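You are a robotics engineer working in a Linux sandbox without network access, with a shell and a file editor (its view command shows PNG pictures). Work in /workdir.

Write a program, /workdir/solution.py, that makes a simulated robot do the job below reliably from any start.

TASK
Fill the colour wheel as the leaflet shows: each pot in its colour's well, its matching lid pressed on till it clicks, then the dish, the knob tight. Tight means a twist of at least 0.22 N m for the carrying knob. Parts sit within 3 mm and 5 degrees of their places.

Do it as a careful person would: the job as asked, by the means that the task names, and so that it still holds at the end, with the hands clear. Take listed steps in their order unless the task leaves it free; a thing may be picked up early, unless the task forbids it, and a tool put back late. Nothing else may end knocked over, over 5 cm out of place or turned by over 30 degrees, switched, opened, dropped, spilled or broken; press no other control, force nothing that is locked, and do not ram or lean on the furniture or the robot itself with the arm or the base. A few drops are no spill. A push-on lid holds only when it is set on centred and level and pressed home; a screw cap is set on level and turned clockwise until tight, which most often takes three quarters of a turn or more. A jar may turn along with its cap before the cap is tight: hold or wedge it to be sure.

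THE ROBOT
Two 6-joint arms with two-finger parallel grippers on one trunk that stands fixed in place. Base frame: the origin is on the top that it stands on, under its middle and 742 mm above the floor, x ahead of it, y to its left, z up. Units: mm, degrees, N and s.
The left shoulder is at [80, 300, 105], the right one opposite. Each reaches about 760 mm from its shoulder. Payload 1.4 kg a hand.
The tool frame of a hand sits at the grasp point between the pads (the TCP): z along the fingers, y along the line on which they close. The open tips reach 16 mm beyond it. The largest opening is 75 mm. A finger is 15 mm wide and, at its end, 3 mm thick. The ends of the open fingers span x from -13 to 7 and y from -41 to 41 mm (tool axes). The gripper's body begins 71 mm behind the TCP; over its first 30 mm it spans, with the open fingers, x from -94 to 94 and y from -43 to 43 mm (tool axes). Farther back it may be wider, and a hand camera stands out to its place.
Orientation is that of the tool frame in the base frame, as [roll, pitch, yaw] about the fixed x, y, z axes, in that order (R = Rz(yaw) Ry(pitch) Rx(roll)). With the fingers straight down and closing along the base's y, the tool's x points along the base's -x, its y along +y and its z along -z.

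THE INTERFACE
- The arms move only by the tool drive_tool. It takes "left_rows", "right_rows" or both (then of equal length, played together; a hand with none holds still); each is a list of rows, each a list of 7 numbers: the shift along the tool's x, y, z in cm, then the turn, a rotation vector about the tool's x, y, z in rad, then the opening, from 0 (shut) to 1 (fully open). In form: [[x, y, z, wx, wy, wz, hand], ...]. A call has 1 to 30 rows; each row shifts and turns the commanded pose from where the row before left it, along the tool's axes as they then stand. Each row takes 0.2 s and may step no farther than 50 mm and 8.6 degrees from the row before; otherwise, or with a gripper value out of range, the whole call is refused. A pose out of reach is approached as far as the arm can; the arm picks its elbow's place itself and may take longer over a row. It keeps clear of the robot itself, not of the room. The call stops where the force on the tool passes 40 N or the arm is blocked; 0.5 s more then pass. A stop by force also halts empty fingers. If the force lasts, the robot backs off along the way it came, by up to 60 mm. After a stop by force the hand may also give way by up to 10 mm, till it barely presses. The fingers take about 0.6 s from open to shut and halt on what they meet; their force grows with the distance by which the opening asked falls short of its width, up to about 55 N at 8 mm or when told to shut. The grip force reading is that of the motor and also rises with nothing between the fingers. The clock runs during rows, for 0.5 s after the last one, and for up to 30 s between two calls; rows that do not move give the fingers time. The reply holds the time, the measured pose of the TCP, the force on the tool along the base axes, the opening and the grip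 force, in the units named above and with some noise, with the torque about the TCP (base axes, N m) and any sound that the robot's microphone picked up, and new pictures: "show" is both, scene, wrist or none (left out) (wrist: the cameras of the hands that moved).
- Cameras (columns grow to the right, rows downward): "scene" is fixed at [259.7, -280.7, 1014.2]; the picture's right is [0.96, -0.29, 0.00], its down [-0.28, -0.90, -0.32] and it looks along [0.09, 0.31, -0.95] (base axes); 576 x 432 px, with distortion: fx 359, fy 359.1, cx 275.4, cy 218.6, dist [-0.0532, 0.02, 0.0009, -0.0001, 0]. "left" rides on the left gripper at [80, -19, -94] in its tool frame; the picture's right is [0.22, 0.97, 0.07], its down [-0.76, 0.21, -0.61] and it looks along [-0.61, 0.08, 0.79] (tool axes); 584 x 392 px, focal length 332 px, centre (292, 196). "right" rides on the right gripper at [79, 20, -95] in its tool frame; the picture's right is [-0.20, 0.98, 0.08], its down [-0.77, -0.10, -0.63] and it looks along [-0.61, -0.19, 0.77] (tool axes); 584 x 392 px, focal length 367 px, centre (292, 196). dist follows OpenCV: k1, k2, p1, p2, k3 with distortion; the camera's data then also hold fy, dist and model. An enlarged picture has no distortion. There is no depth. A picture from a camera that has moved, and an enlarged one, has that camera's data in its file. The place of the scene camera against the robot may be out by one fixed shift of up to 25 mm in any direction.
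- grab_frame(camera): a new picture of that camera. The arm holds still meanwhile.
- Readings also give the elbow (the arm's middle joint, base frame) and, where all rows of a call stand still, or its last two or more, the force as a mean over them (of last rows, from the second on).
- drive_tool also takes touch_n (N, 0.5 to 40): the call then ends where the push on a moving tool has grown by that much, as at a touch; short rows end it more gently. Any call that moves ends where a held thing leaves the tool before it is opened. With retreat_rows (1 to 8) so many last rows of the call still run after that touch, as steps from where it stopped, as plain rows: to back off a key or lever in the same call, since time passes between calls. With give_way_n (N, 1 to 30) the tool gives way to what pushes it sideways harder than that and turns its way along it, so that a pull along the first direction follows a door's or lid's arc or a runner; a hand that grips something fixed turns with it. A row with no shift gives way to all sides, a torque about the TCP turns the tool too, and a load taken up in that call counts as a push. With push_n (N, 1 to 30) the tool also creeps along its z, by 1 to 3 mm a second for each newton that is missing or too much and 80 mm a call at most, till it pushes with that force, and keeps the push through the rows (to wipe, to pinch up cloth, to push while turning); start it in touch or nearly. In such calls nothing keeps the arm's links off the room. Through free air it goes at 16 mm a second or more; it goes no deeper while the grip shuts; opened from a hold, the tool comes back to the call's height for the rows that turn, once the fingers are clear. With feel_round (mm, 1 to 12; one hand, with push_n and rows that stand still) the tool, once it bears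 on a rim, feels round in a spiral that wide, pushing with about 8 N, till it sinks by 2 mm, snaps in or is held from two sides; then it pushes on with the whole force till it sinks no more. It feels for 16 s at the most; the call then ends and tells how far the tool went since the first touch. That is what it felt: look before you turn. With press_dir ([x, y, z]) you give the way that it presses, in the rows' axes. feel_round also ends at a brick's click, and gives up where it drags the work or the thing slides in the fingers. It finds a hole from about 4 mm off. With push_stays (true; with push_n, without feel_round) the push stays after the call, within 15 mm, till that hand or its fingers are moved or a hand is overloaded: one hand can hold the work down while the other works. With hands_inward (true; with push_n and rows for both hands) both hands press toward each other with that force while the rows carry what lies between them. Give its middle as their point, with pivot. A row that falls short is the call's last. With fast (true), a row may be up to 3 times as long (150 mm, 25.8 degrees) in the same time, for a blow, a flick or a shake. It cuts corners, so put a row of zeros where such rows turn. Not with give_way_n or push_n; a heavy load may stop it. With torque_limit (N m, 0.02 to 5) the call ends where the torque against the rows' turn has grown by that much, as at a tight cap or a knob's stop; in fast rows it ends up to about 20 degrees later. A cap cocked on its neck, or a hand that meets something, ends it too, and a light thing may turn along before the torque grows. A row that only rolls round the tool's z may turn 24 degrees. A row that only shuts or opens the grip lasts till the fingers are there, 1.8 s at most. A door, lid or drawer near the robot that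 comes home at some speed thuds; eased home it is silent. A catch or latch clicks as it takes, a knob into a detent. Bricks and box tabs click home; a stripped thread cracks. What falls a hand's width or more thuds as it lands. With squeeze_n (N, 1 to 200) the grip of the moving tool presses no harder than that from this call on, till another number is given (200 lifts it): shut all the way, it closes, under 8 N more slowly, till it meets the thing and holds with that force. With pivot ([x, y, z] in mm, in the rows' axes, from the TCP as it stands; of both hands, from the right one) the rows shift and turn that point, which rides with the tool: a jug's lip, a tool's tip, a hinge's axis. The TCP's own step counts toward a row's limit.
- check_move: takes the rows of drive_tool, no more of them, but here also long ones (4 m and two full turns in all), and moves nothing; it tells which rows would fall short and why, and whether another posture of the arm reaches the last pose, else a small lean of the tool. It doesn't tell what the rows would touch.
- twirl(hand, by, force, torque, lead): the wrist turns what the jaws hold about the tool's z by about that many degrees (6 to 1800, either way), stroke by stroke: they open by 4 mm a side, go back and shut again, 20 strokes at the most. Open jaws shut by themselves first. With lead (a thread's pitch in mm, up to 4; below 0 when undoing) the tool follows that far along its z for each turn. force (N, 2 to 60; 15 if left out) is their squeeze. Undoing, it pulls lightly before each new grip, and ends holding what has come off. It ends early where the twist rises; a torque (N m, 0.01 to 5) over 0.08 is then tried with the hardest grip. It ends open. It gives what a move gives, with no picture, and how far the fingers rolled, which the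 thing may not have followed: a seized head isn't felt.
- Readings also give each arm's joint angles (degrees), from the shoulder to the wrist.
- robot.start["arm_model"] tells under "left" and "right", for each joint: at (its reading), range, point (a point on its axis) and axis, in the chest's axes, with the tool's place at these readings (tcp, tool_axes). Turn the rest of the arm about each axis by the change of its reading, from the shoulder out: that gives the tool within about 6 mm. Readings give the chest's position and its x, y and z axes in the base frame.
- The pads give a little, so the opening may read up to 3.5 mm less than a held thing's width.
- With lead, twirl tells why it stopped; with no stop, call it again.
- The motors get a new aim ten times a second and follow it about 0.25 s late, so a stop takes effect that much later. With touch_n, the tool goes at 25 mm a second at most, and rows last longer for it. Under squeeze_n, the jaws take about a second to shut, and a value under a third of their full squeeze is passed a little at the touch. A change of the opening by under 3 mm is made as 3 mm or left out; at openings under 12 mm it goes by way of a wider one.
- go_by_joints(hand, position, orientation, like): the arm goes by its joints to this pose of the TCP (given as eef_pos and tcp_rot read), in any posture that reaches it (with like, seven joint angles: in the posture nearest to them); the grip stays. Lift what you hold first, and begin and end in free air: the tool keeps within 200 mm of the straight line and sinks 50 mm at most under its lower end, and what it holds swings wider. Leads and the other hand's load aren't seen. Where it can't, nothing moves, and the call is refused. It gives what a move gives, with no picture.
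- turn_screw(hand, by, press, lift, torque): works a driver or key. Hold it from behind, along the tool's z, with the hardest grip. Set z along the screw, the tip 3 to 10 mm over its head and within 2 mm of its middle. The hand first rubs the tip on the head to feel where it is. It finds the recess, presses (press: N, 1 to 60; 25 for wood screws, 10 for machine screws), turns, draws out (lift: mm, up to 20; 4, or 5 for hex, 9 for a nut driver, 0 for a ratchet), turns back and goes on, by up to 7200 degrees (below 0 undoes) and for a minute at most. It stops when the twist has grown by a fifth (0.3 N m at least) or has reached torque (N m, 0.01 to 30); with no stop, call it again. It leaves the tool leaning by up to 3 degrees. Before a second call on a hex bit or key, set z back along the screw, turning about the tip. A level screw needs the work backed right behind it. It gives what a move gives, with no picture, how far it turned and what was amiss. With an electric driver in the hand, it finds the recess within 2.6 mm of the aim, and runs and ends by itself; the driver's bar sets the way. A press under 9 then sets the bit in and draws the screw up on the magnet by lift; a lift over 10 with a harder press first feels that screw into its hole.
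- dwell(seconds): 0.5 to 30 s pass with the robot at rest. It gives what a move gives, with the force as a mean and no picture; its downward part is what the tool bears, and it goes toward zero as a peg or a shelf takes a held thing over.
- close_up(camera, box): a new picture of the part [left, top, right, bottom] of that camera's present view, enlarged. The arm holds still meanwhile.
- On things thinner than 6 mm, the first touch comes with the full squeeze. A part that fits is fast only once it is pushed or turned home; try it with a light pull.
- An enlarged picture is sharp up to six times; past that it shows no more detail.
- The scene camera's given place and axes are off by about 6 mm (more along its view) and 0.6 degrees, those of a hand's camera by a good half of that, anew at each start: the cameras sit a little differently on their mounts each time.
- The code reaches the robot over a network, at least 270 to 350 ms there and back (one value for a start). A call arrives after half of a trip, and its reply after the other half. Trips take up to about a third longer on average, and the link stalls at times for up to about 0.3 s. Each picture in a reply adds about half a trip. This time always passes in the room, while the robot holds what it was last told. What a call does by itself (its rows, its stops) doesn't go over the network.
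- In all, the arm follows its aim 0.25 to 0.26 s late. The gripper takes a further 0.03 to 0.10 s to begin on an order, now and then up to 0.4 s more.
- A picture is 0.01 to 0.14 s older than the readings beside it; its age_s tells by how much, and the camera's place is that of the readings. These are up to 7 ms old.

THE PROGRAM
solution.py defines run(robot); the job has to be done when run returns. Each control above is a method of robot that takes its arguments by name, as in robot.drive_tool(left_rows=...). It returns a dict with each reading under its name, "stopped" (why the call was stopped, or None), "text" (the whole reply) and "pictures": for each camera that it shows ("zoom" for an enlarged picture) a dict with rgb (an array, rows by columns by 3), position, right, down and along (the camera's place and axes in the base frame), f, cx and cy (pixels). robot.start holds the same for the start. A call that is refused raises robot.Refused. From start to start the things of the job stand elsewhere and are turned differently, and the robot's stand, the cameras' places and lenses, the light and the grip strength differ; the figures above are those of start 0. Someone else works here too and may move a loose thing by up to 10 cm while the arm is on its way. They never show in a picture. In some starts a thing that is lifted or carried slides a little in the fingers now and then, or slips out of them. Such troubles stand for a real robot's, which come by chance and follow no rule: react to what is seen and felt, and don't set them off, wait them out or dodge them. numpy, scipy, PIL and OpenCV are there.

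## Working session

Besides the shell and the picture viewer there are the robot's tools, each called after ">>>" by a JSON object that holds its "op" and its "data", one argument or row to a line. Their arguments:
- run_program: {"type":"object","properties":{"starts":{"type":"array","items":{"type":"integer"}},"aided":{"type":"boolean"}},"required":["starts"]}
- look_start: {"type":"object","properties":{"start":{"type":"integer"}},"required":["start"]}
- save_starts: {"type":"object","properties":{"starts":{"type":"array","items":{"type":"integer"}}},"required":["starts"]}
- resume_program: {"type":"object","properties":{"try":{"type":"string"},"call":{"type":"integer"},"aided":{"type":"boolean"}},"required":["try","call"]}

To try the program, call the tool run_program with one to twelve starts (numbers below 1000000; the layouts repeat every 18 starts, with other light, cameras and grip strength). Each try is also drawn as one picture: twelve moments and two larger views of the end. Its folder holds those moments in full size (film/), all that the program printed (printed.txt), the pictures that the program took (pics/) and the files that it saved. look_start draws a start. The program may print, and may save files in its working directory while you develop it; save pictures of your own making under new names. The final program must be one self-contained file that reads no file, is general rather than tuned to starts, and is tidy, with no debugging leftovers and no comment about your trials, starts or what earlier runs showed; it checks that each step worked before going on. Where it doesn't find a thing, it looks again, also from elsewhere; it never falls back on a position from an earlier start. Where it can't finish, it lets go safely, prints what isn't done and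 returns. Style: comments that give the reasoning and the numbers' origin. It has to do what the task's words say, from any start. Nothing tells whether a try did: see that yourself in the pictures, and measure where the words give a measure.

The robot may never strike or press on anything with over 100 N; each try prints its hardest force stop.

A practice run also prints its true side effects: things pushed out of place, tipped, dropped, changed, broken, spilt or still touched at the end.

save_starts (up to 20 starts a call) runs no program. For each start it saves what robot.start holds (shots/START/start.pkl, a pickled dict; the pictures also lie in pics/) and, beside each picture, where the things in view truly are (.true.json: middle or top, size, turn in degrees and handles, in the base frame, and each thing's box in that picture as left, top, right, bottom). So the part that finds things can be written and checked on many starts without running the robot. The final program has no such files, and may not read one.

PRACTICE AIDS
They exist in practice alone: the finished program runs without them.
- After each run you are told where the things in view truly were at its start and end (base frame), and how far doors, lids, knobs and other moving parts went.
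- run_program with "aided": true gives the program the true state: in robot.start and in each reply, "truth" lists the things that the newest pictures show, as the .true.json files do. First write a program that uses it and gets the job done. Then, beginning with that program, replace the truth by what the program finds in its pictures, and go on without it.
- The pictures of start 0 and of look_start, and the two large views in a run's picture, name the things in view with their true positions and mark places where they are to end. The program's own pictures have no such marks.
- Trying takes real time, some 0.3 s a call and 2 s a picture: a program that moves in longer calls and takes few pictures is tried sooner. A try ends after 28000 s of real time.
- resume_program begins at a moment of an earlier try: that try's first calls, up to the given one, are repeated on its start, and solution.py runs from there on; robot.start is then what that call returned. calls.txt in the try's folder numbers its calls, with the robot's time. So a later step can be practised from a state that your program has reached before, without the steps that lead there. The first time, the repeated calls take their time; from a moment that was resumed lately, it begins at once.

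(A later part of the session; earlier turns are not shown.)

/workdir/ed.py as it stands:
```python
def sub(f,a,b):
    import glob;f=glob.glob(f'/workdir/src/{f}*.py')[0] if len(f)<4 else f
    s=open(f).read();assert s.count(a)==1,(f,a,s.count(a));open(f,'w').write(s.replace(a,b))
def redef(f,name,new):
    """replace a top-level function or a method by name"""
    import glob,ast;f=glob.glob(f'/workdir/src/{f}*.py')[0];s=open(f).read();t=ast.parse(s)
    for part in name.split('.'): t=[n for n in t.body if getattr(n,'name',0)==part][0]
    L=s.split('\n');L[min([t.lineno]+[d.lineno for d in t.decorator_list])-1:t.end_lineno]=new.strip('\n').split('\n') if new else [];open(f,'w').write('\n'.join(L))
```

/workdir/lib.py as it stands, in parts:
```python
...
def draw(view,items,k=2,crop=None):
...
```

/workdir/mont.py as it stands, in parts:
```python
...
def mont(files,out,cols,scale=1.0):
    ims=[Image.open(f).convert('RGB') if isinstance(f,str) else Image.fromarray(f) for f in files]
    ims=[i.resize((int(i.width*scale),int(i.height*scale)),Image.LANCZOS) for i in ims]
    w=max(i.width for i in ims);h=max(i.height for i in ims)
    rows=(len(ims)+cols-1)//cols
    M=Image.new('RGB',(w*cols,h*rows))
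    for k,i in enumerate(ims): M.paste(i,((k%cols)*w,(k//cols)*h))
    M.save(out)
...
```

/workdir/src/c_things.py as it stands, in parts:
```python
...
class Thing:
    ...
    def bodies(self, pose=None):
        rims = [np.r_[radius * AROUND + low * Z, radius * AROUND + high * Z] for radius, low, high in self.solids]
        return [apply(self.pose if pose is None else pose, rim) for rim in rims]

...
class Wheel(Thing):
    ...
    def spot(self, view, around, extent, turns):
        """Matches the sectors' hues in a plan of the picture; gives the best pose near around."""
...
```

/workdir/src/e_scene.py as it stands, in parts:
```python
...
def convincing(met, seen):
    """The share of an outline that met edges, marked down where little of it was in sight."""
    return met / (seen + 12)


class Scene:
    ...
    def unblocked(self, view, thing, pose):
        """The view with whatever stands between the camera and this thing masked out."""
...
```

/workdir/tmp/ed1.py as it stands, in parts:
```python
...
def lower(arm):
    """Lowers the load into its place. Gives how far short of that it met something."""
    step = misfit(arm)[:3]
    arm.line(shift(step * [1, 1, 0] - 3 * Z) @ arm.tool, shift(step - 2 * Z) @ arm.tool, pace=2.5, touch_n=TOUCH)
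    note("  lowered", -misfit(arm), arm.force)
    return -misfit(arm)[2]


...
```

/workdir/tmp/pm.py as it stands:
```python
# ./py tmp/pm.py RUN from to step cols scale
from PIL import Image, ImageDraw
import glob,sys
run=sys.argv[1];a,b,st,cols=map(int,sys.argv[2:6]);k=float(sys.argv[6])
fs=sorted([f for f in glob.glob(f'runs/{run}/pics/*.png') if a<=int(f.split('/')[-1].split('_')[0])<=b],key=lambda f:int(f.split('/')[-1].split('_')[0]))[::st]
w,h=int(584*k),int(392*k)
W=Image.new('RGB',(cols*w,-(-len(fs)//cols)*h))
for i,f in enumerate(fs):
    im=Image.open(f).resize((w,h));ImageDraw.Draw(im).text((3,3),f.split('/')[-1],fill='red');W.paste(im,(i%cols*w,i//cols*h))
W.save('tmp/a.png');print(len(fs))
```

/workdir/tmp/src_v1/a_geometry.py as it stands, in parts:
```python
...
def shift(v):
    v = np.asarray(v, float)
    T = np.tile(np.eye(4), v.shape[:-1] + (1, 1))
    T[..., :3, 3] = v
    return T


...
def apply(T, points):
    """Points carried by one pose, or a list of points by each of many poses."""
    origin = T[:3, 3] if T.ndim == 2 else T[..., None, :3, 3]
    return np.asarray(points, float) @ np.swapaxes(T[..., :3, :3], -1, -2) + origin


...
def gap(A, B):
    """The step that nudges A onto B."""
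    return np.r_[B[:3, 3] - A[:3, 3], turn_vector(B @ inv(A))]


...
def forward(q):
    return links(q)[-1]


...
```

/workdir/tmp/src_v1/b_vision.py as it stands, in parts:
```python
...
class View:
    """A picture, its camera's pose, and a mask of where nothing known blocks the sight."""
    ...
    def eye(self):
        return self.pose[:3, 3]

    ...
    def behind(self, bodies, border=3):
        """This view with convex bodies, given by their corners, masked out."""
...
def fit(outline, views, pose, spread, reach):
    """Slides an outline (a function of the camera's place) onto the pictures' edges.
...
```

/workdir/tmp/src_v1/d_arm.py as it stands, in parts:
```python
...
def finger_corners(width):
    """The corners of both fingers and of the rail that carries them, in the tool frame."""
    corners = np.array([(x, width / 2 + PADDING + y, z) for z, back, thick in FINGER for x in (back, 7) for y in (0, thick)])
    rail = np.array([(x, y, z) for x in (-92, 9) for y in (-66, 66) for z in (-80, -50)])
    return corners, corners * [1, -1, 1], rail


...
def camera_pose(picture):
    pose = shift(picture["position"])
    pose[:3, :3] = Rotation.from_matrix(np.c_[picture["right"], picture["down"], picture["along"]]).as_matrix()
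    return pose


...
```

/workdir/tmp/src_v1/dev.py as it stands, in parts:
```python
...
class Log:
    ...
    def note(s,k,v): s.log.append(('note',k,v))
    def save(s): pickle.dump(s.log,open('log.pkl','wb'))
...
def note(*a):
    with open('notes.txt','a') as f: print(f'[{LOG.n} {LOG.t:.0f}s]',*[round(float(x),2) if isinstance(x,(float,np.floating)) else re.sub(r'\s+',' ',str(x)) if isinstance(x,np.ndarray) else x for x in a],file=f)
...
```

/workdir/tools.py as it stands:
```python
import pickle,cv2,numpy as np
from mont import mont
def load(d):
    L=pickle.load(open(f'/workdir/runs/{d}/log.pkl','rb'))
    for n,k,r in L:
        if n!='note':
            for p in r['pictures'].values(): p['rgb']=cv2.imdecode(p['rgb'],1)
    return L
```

View /workdir/tmp/a.png

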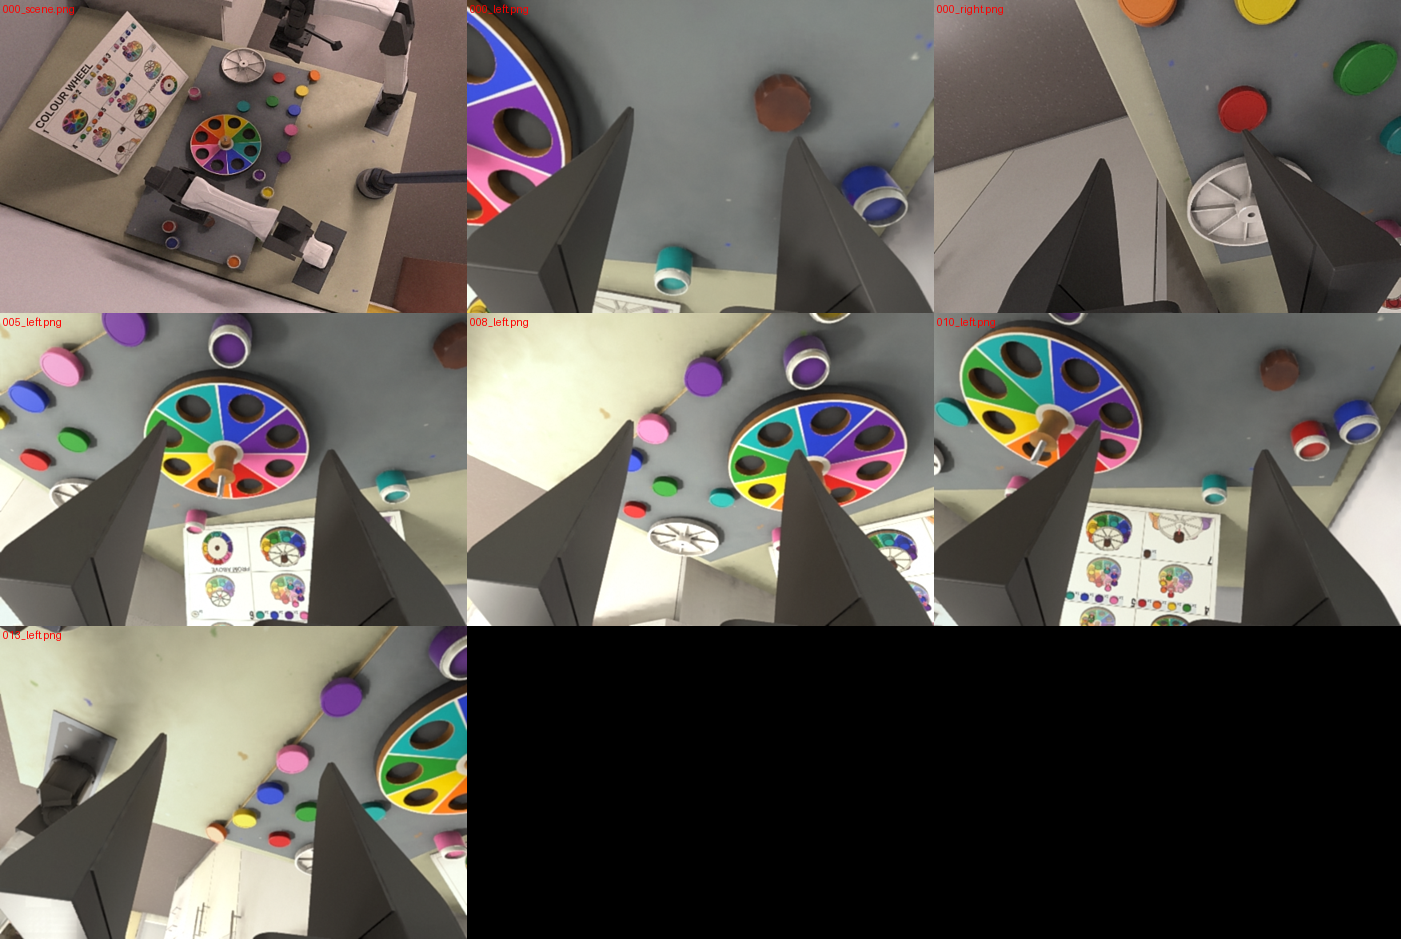

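```bash
cd /workdir && cat runs/056_start237/pics/005_left.json | tr -d ' \n' | cut -c1-400; echo; cat > tmp/s90.py <<'E'
from lib import *
import json
def pic(f):
    d=json.load(open(f[:-3]+'json'));d['rgb']=cv2.imread(f)[...,::-1];return d
def first_view(f,side,swing):
    p=pic(f);cam=camera_pose(p);tool=shift([60,300 if side=='left' else -300,0])@forward([swing,0,80,83,0,0])
    st=shift(-450*X);v=View(p,st@cam,np.ones(3));return v.behind([apply(st@tool,c) for c in finger_corners(75)],5)
if __name__=='__main__':
  W=Wheel('w');o=[]
  for f,sw in zip(('005','008','010'),(-30,-50,-10)):
    v=first_view(f'runs/056_start237/pics/{f}_left.png','left',sw)
    p0=W.spot(v,np.eye(4),280,range(0,360,5));o.append(draw(v,[(W,p0)],1));pose=p0
    for k in range(3):
        pose,met,seen=fit(W.outline,[v.behind(W.bodies(pose)[1:])],pose,[20]*3+[5]*3,10);print(f,gap(np.eye(4),p0),gap(np.eye(4),pose),met,seen,convincing(met,seen))
        if k!=1:o.append(draw(v,[(W,pose)],1))
  mont([x[:270] for x in o],'tmp/a.png',3)
E
./py tmp/s90.py
```

```text
{"position":[209.7,198.8,297.3],"right":[0.356,0.9304,-0.0867],"down":[0.5213,-0.1207,0.8448],"along":[0.7756,-0.3458,-0.5281],"f":353.3,"cx":292.0,"cy":196.0,"age_s":0.029}

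005 [104.  32.   0.   0.   0.  10.] [107.2   33.56  -0.87   2.88  -2.1   12.12] 82 380 0.20918367346938777
005 [104.  32.   0.   0.   0.  10.] [107.42  33.19  -1.11   3.02  -1.83  12.22] 78 381 0.1984732824427481
005 [104.  32.   0.   0.   0.  10.] [122.74  25.4  -13.19   2.72  -1.73  11.86] 77 379 0.1969309462915601
008 [96. 12.  0.  0.  0.  5.] [55.98 22.88 30.63 -3.64  1.37  1.09] 70 323 0.208955223880597
008 [96. 12.  0.  0.  0.  5.] [39.45 38.   51.67 -5.97 -5.29  6.17] 284 319 0.8580060422960725
008 [96. 12.  0.  0.  0.  5.] [39.44 38.   51.68 -5.97 -5.29  6.17] 284 319 0.8580060422960725
010 [80. 40.  0.  0.  0.  0.] [49.55 72.77 32.22 -0.89  1.02  4.29] 80 290 0.26490066225165565
010 [80. 40.  0.  0.  0.  0.] [50.84 76.71 42.54 -1.08 -7.17  6.65] 260 295 0.8469055374592834
010 [80. 40.  0.  0.  0.  0.] [50.79 76.73 42.58 -1.07 -7.16  6.64] 258 293 0.8459016393442623
```

```bash
cd /workdir && cat > tmp/e3.py <<'E'
from ed import *
redef('e_','Scene.sight_wheel','''
    def sight_wheel(self, view, extent, turns=(0,)):
        """The wheel's pose as this view has it, sought within extent of the known one, or None.

        A wrist that is 8 degrees out makes it seem 50 mm higher or lower.
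        """
        for rise in (0, 25, -25, 50, -50, 75, -75):
            pose = self.wheel.spot(view, shift(rise * Z) @ self.wheel.pose, extent, turns)
            for _ in range(2):
                pose, met, seen = fit(self.wheel.outline, [self.unblocked(view, self.wheel, pose)], pose, [20] * 3 + [5] * 3, 10)
            note("sight", rise, gap(self.wheel.pose, pose), met, seen)
            if met > 100 and convincing(met, seen) > 0.6:
                return pose
        return None
''')
E
./py tmp/e3.py; ls runs/056_start236/pics/*.png | tail -150 | xargs -n1 basename | sed 's/.png//;s/_left/l/;s/_right/r/' | tr '\n' ' '; echo; tail -12 runs/056_start238/calls.txt | tr '\n' ';'; ls runs/056_start238/pics/*.png | tail -4; python3 - <<'E'
from PIL import Image
im=Image.open('runs/056_start238/film.png');im.crop((0,400,1280,1000)).save('tmp/a.png')
E
```

```text
435l 436l 437l 447l 451r 458r 460r 461r 462r 463r 464r 465r 466r 467r 468r 469r 470r 471r 472r 473r 474r 476r 477r 478r 479r 480r 486r 489l 491l 497l 500l 501l 502l 503l 504l 505l 514l 523l 526l 527l 528l 529l 531l 532l 533l 534l 543l 552l 563l 571l 573l 574l 575l 576l 577l 578l 579l 580l 581l 582l 583l 584l 585l 586l 592l 595l 600l 603l 604l 605l 606l 607l 614l 616l 619r 621r 629r 631r 632r 633r 634r 635r 636r 637r 638r 639r 643r 645r 647r 651l 658l 660l 661l 662l 663l 664l 670l 679l 681l 684l 686l 690r 693r 696r 699l 701l 704l 709r 711r 715r 718r 720r 723r 727r 730r 733r 735r 737r 740r 743r 745r 749r 751r 753r 756r 759r 761r 766r 769r 771r 773r 775r 777r 780l 783r 786r 789r 792r 794r 797r 799r 801r 811r 823r 834r 846r 855r 865r 875r 888r 
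124 360.7 s drive_tool;125 377.4 s drive_tool;126 378.5 s drive_tool;127 395.1 s drive_tool;128 402.0 s drive_tool;129 405.3 s drive_tool;130 406.3 s drive_tool;131 419.6 s drive_tool;132 420.8 s drive_tool;133 421.9 s drive_tool;134 429.0 s drive_tool;135 432.1 s drive_tool;runs/056_start238/pics/150_left.png
runs/056_start238/pics/155_left.png
runs/056_start238/pics/157_left.png
runs/056_start238/pics/162_right.png
```

View /workdir/tmp/a.png

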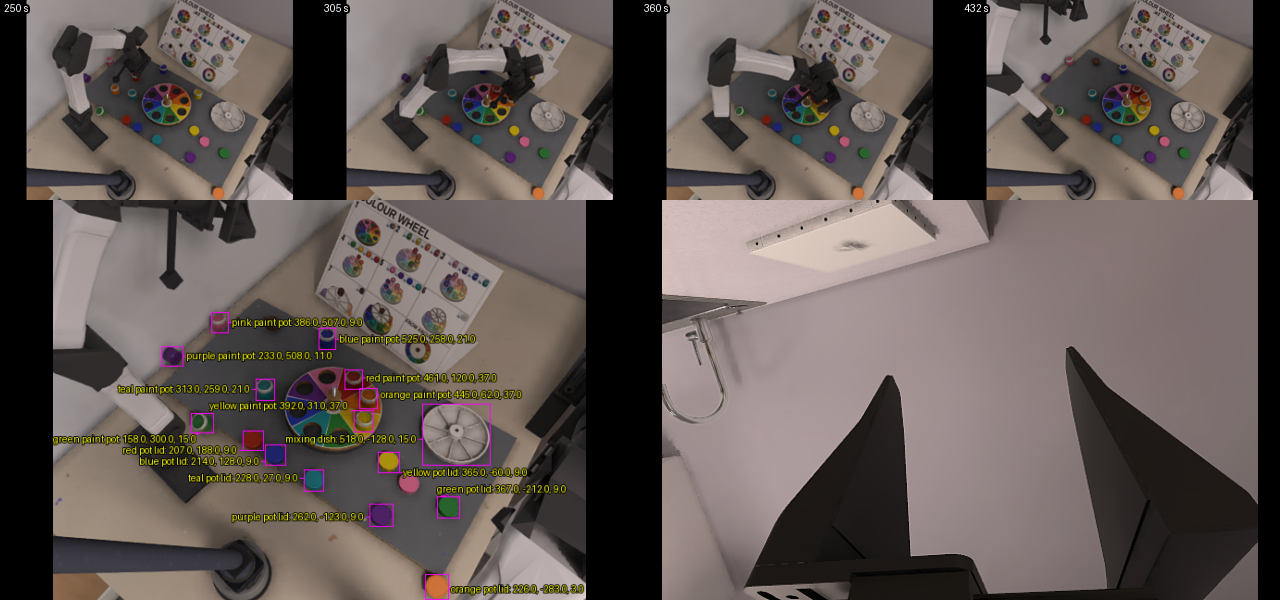

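```bash
cd /workdir && ./py tmp/pm.py 056_start236 638 681 1 4 0.8; sed -n 590,625p runs/056_start236/calls.txt | cut -d' ' -f1,2 | tr '\n' ';'
```

```text
15
590 1397.3;591 1404.2;592 1405.2;593 1412.8;594 1413.8;595 1418.5;596 1419.5;597 1421.6;598 1423.5;599 1424.9;600 1426.8;601 1428.6;602 1429.6;603 1434.1;604 1435.1;605 1437.6;606 1439.2;607 1440.9;608 1442.9;609 1447.2;610 1449.2;611 1451.0;612 1453.4;613 1454.8;614 1460.0;615 1461.5;616 1462.9;617 1464.3;618 1466.1;619 1467.7;620 1469.9;621 1471.3;622 1476.3;623 1477.3;624 1482.8;625 1483.8;
```

View /workdir/tmp/a.png

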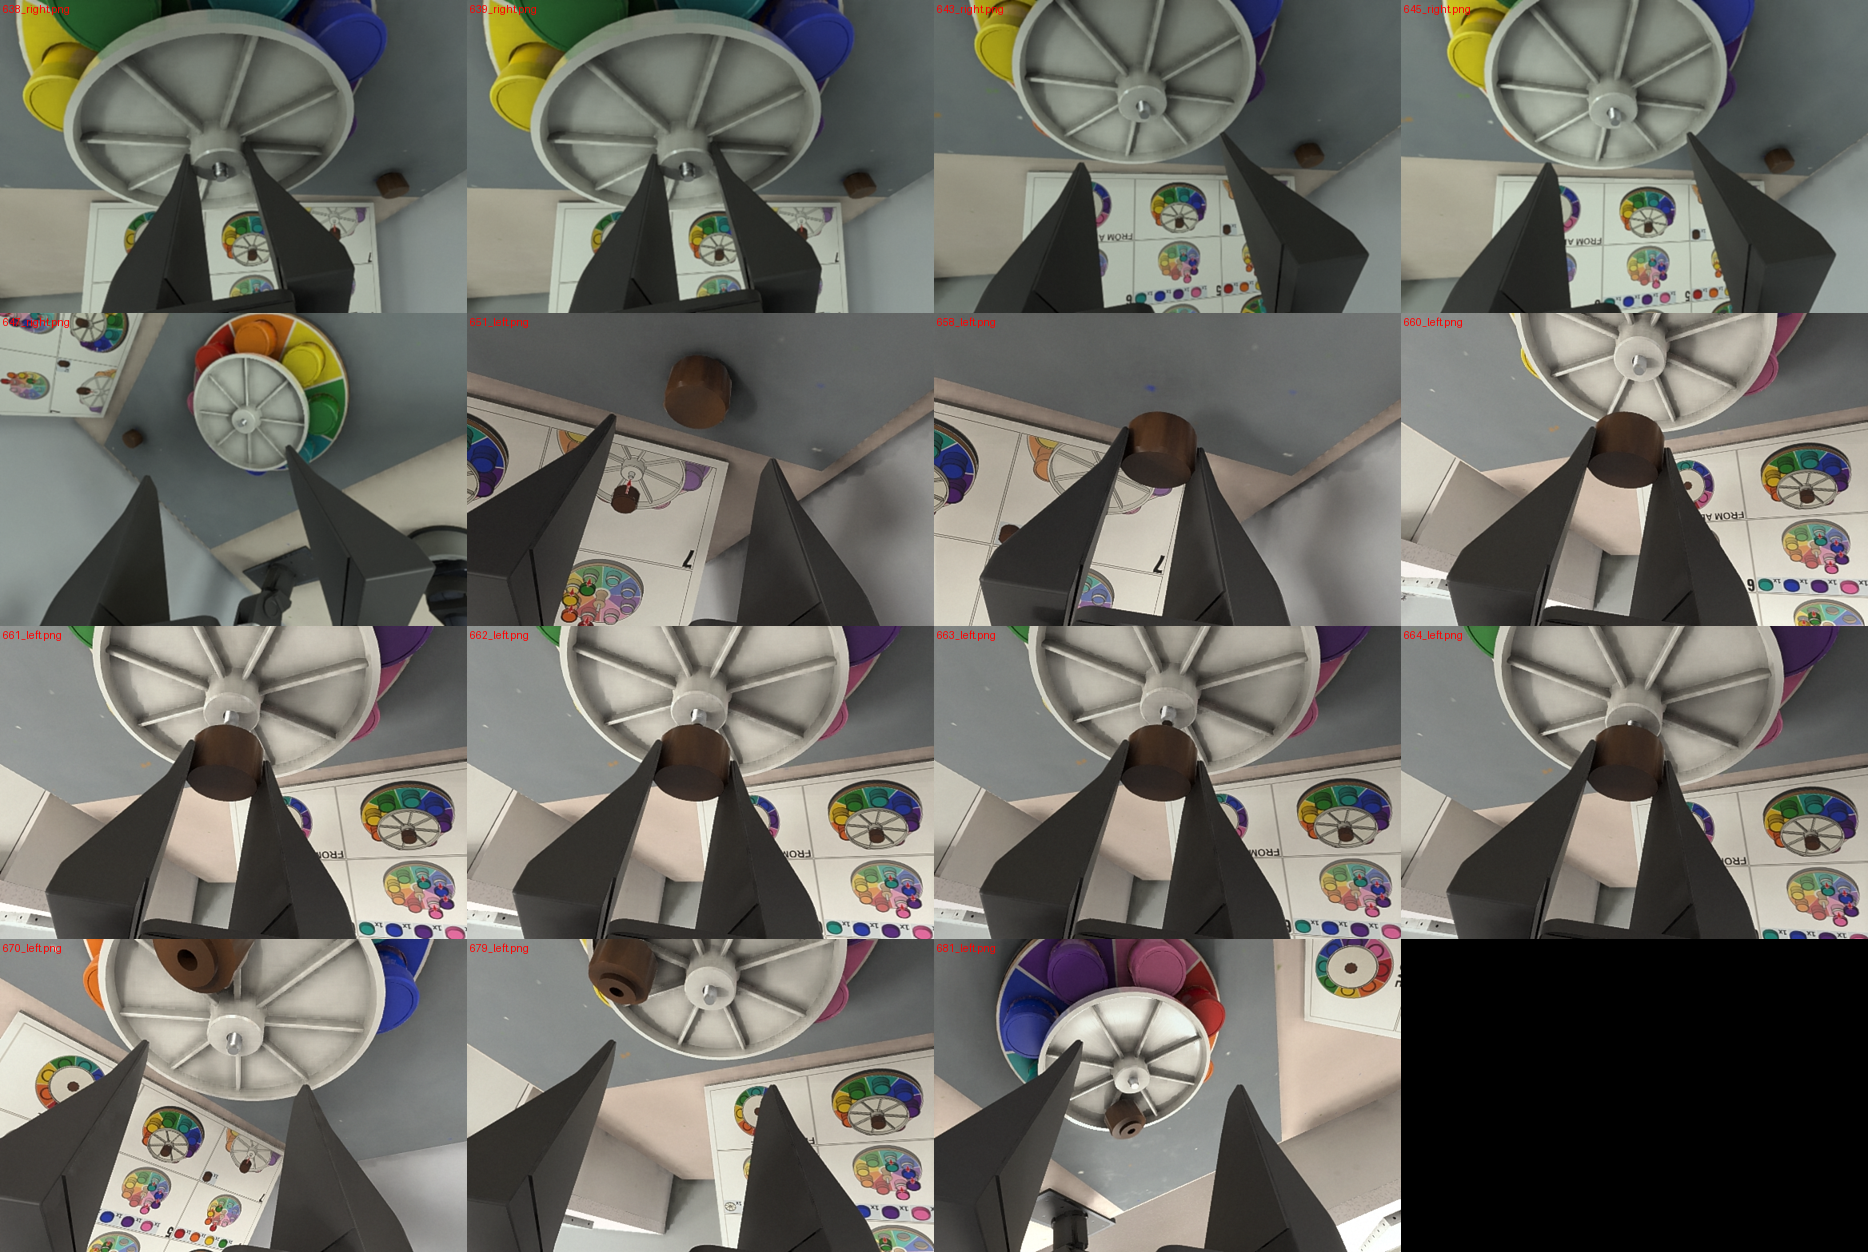

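```bash
cd /workdir && ls && wc -l src/*
```

```text
__pycache__
build.sh
ed.py
exp
exp.sh
final.py
final_v1.py
final_v2.py
lib.py
mont.py
nv.sh
pics
py
runs
shots
show.py
solution.py
src
src_ctx5
start0
sum.sh
tmp
tools.py
     8 src/HEAD.txt
   160 src/a_geometry.py
   187 src/b_vision.py
   254 src/c_things.py
   260 src/d_arm.py
    53 src/dev.py
   333 src/e_scene.py
   231 src/f_plan.py
   165 src/g_survey.py
   335 src/h_skills.py
   108 src/i_job.py
    84 src/kin0.py
  2178 total
```

```bash
cd /workdir && cat src/i_job.py
```

```text
# ---------------------------------------------------------------------------
# The job.
# ---------------------------------------------------------------------------


def holder(scene):
    return next((arm for arm in scene.arms if arm.load), None)


def back_off(scene):
    """After a trouble: raises a hand that is down among the things, and opens it if it is empty."""
    for arm in scene.arms:
        # A knob on its thread or a lid that has clicked would lift what it sits on.
        if arm.load and (arm.clicks or (arm.load is scene.knob and scene.knob.is_on(arm.held))):
            continue
        if scene.room(arm, arm.q[None])[0] < 20:
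            if not arm.load:
                arm.fingers(max(arm.width + 8, 50))
            arm.shift_by(30 * Z, pace=6)
        if not arm.load and arm.opening < WIDEST:
            arm.fingers(WIDEST)


def advance(scene, thing, anew):
    """Takes a thing on from wherever it is: home, or to a spot from which it can be taken better."""
    arm = holder(scene)
    if not arm:
        if thing.pose is None:
            search(scene, thing)
        if thing.is_on(thing.pose) and not thing.REST:
            thing.home = True
            return
        if thing is scene.dish:
            rehearse(scene, thing)
        arm, anew = take(scene, thing), False
        if not thing.is_on(arm.held):
            arm.line(raised(arm.tool, HOVER))
            measure_hold(scene, arm, arm.picture())
    if not (arm.clicks or thing.is_on(arm.held)):
        carry(scene, arm, anew)
    if arm.load in scene.lids:
        press_home(scene, arm)
    if arm.load is scene.dish:
        square_up(scene, arm)
    if arm.load is scene.knob:
        screw(scene, arm)
    if arm.load:
        leave(scene, arm)


def bring_home(scene, thing):
    for arm in scene.arms:
        arm.shunned = []
    failures = 0  # with the present grasp
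    for _ in range(18):
        if not thing.base.home:
            bring_home(scene, thing.base)
        try:
            advance(scene, thing, anew=failures > 1)
        except Trouble as trouble:
            print(f"Trying again, as {trouble}.")
            note("TROUBLE", trouble)
            back_off(scene)
        failures = failures + 1 if holder(scene) else 0
        if thing.home:
            return
    raise Trouble(f"the {thing.name} could not be put in its place")


def assemble(scene):
    """The leaflet's steps. Each kind of part is looked over once more before the next covers it."""
    for things in (scene.pots, scene.lids, [scene.dish], [scene.knob]):
        for _ in range(3):
            for thing in things:
                bring_home(scene, thing)
            things = inspect(scene, things)
            for thing in things:
                thing.lose()
            if not things:
                break
        else:
            raise Trouble(f"the {things[0].name} does not stay in its place")


def clear_away(scene):
    """Puts down what is still held, and parks the arms."""
    for _ in range(3):
        try:
            arm = holder(scene)
            if arm and arm.load.is_on(arm.held):
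                let_go(arm, arm.held)
            elif arm:
                carry(scene, arm, anew=True)
            return travel(scene, max(scene.arms, key=lambda arm: norm(arm.q - PARKED)), PARKED)
        except Trouble:
            back_off(scene)


def run(robot):
    scene = Scene([Arm(robot, side) for side in ("left", "right")])
    try:
        survey(scene)
        assemble(scene)
        print("The colour wheel is filled and its knob is tight.")
    except Trouble as trouble:
        print(f"Stopped, as {trouble}. Not done: {', '.join(part.name for part in scene.parts if not part.home)}.")
    clear_away(scene)
```

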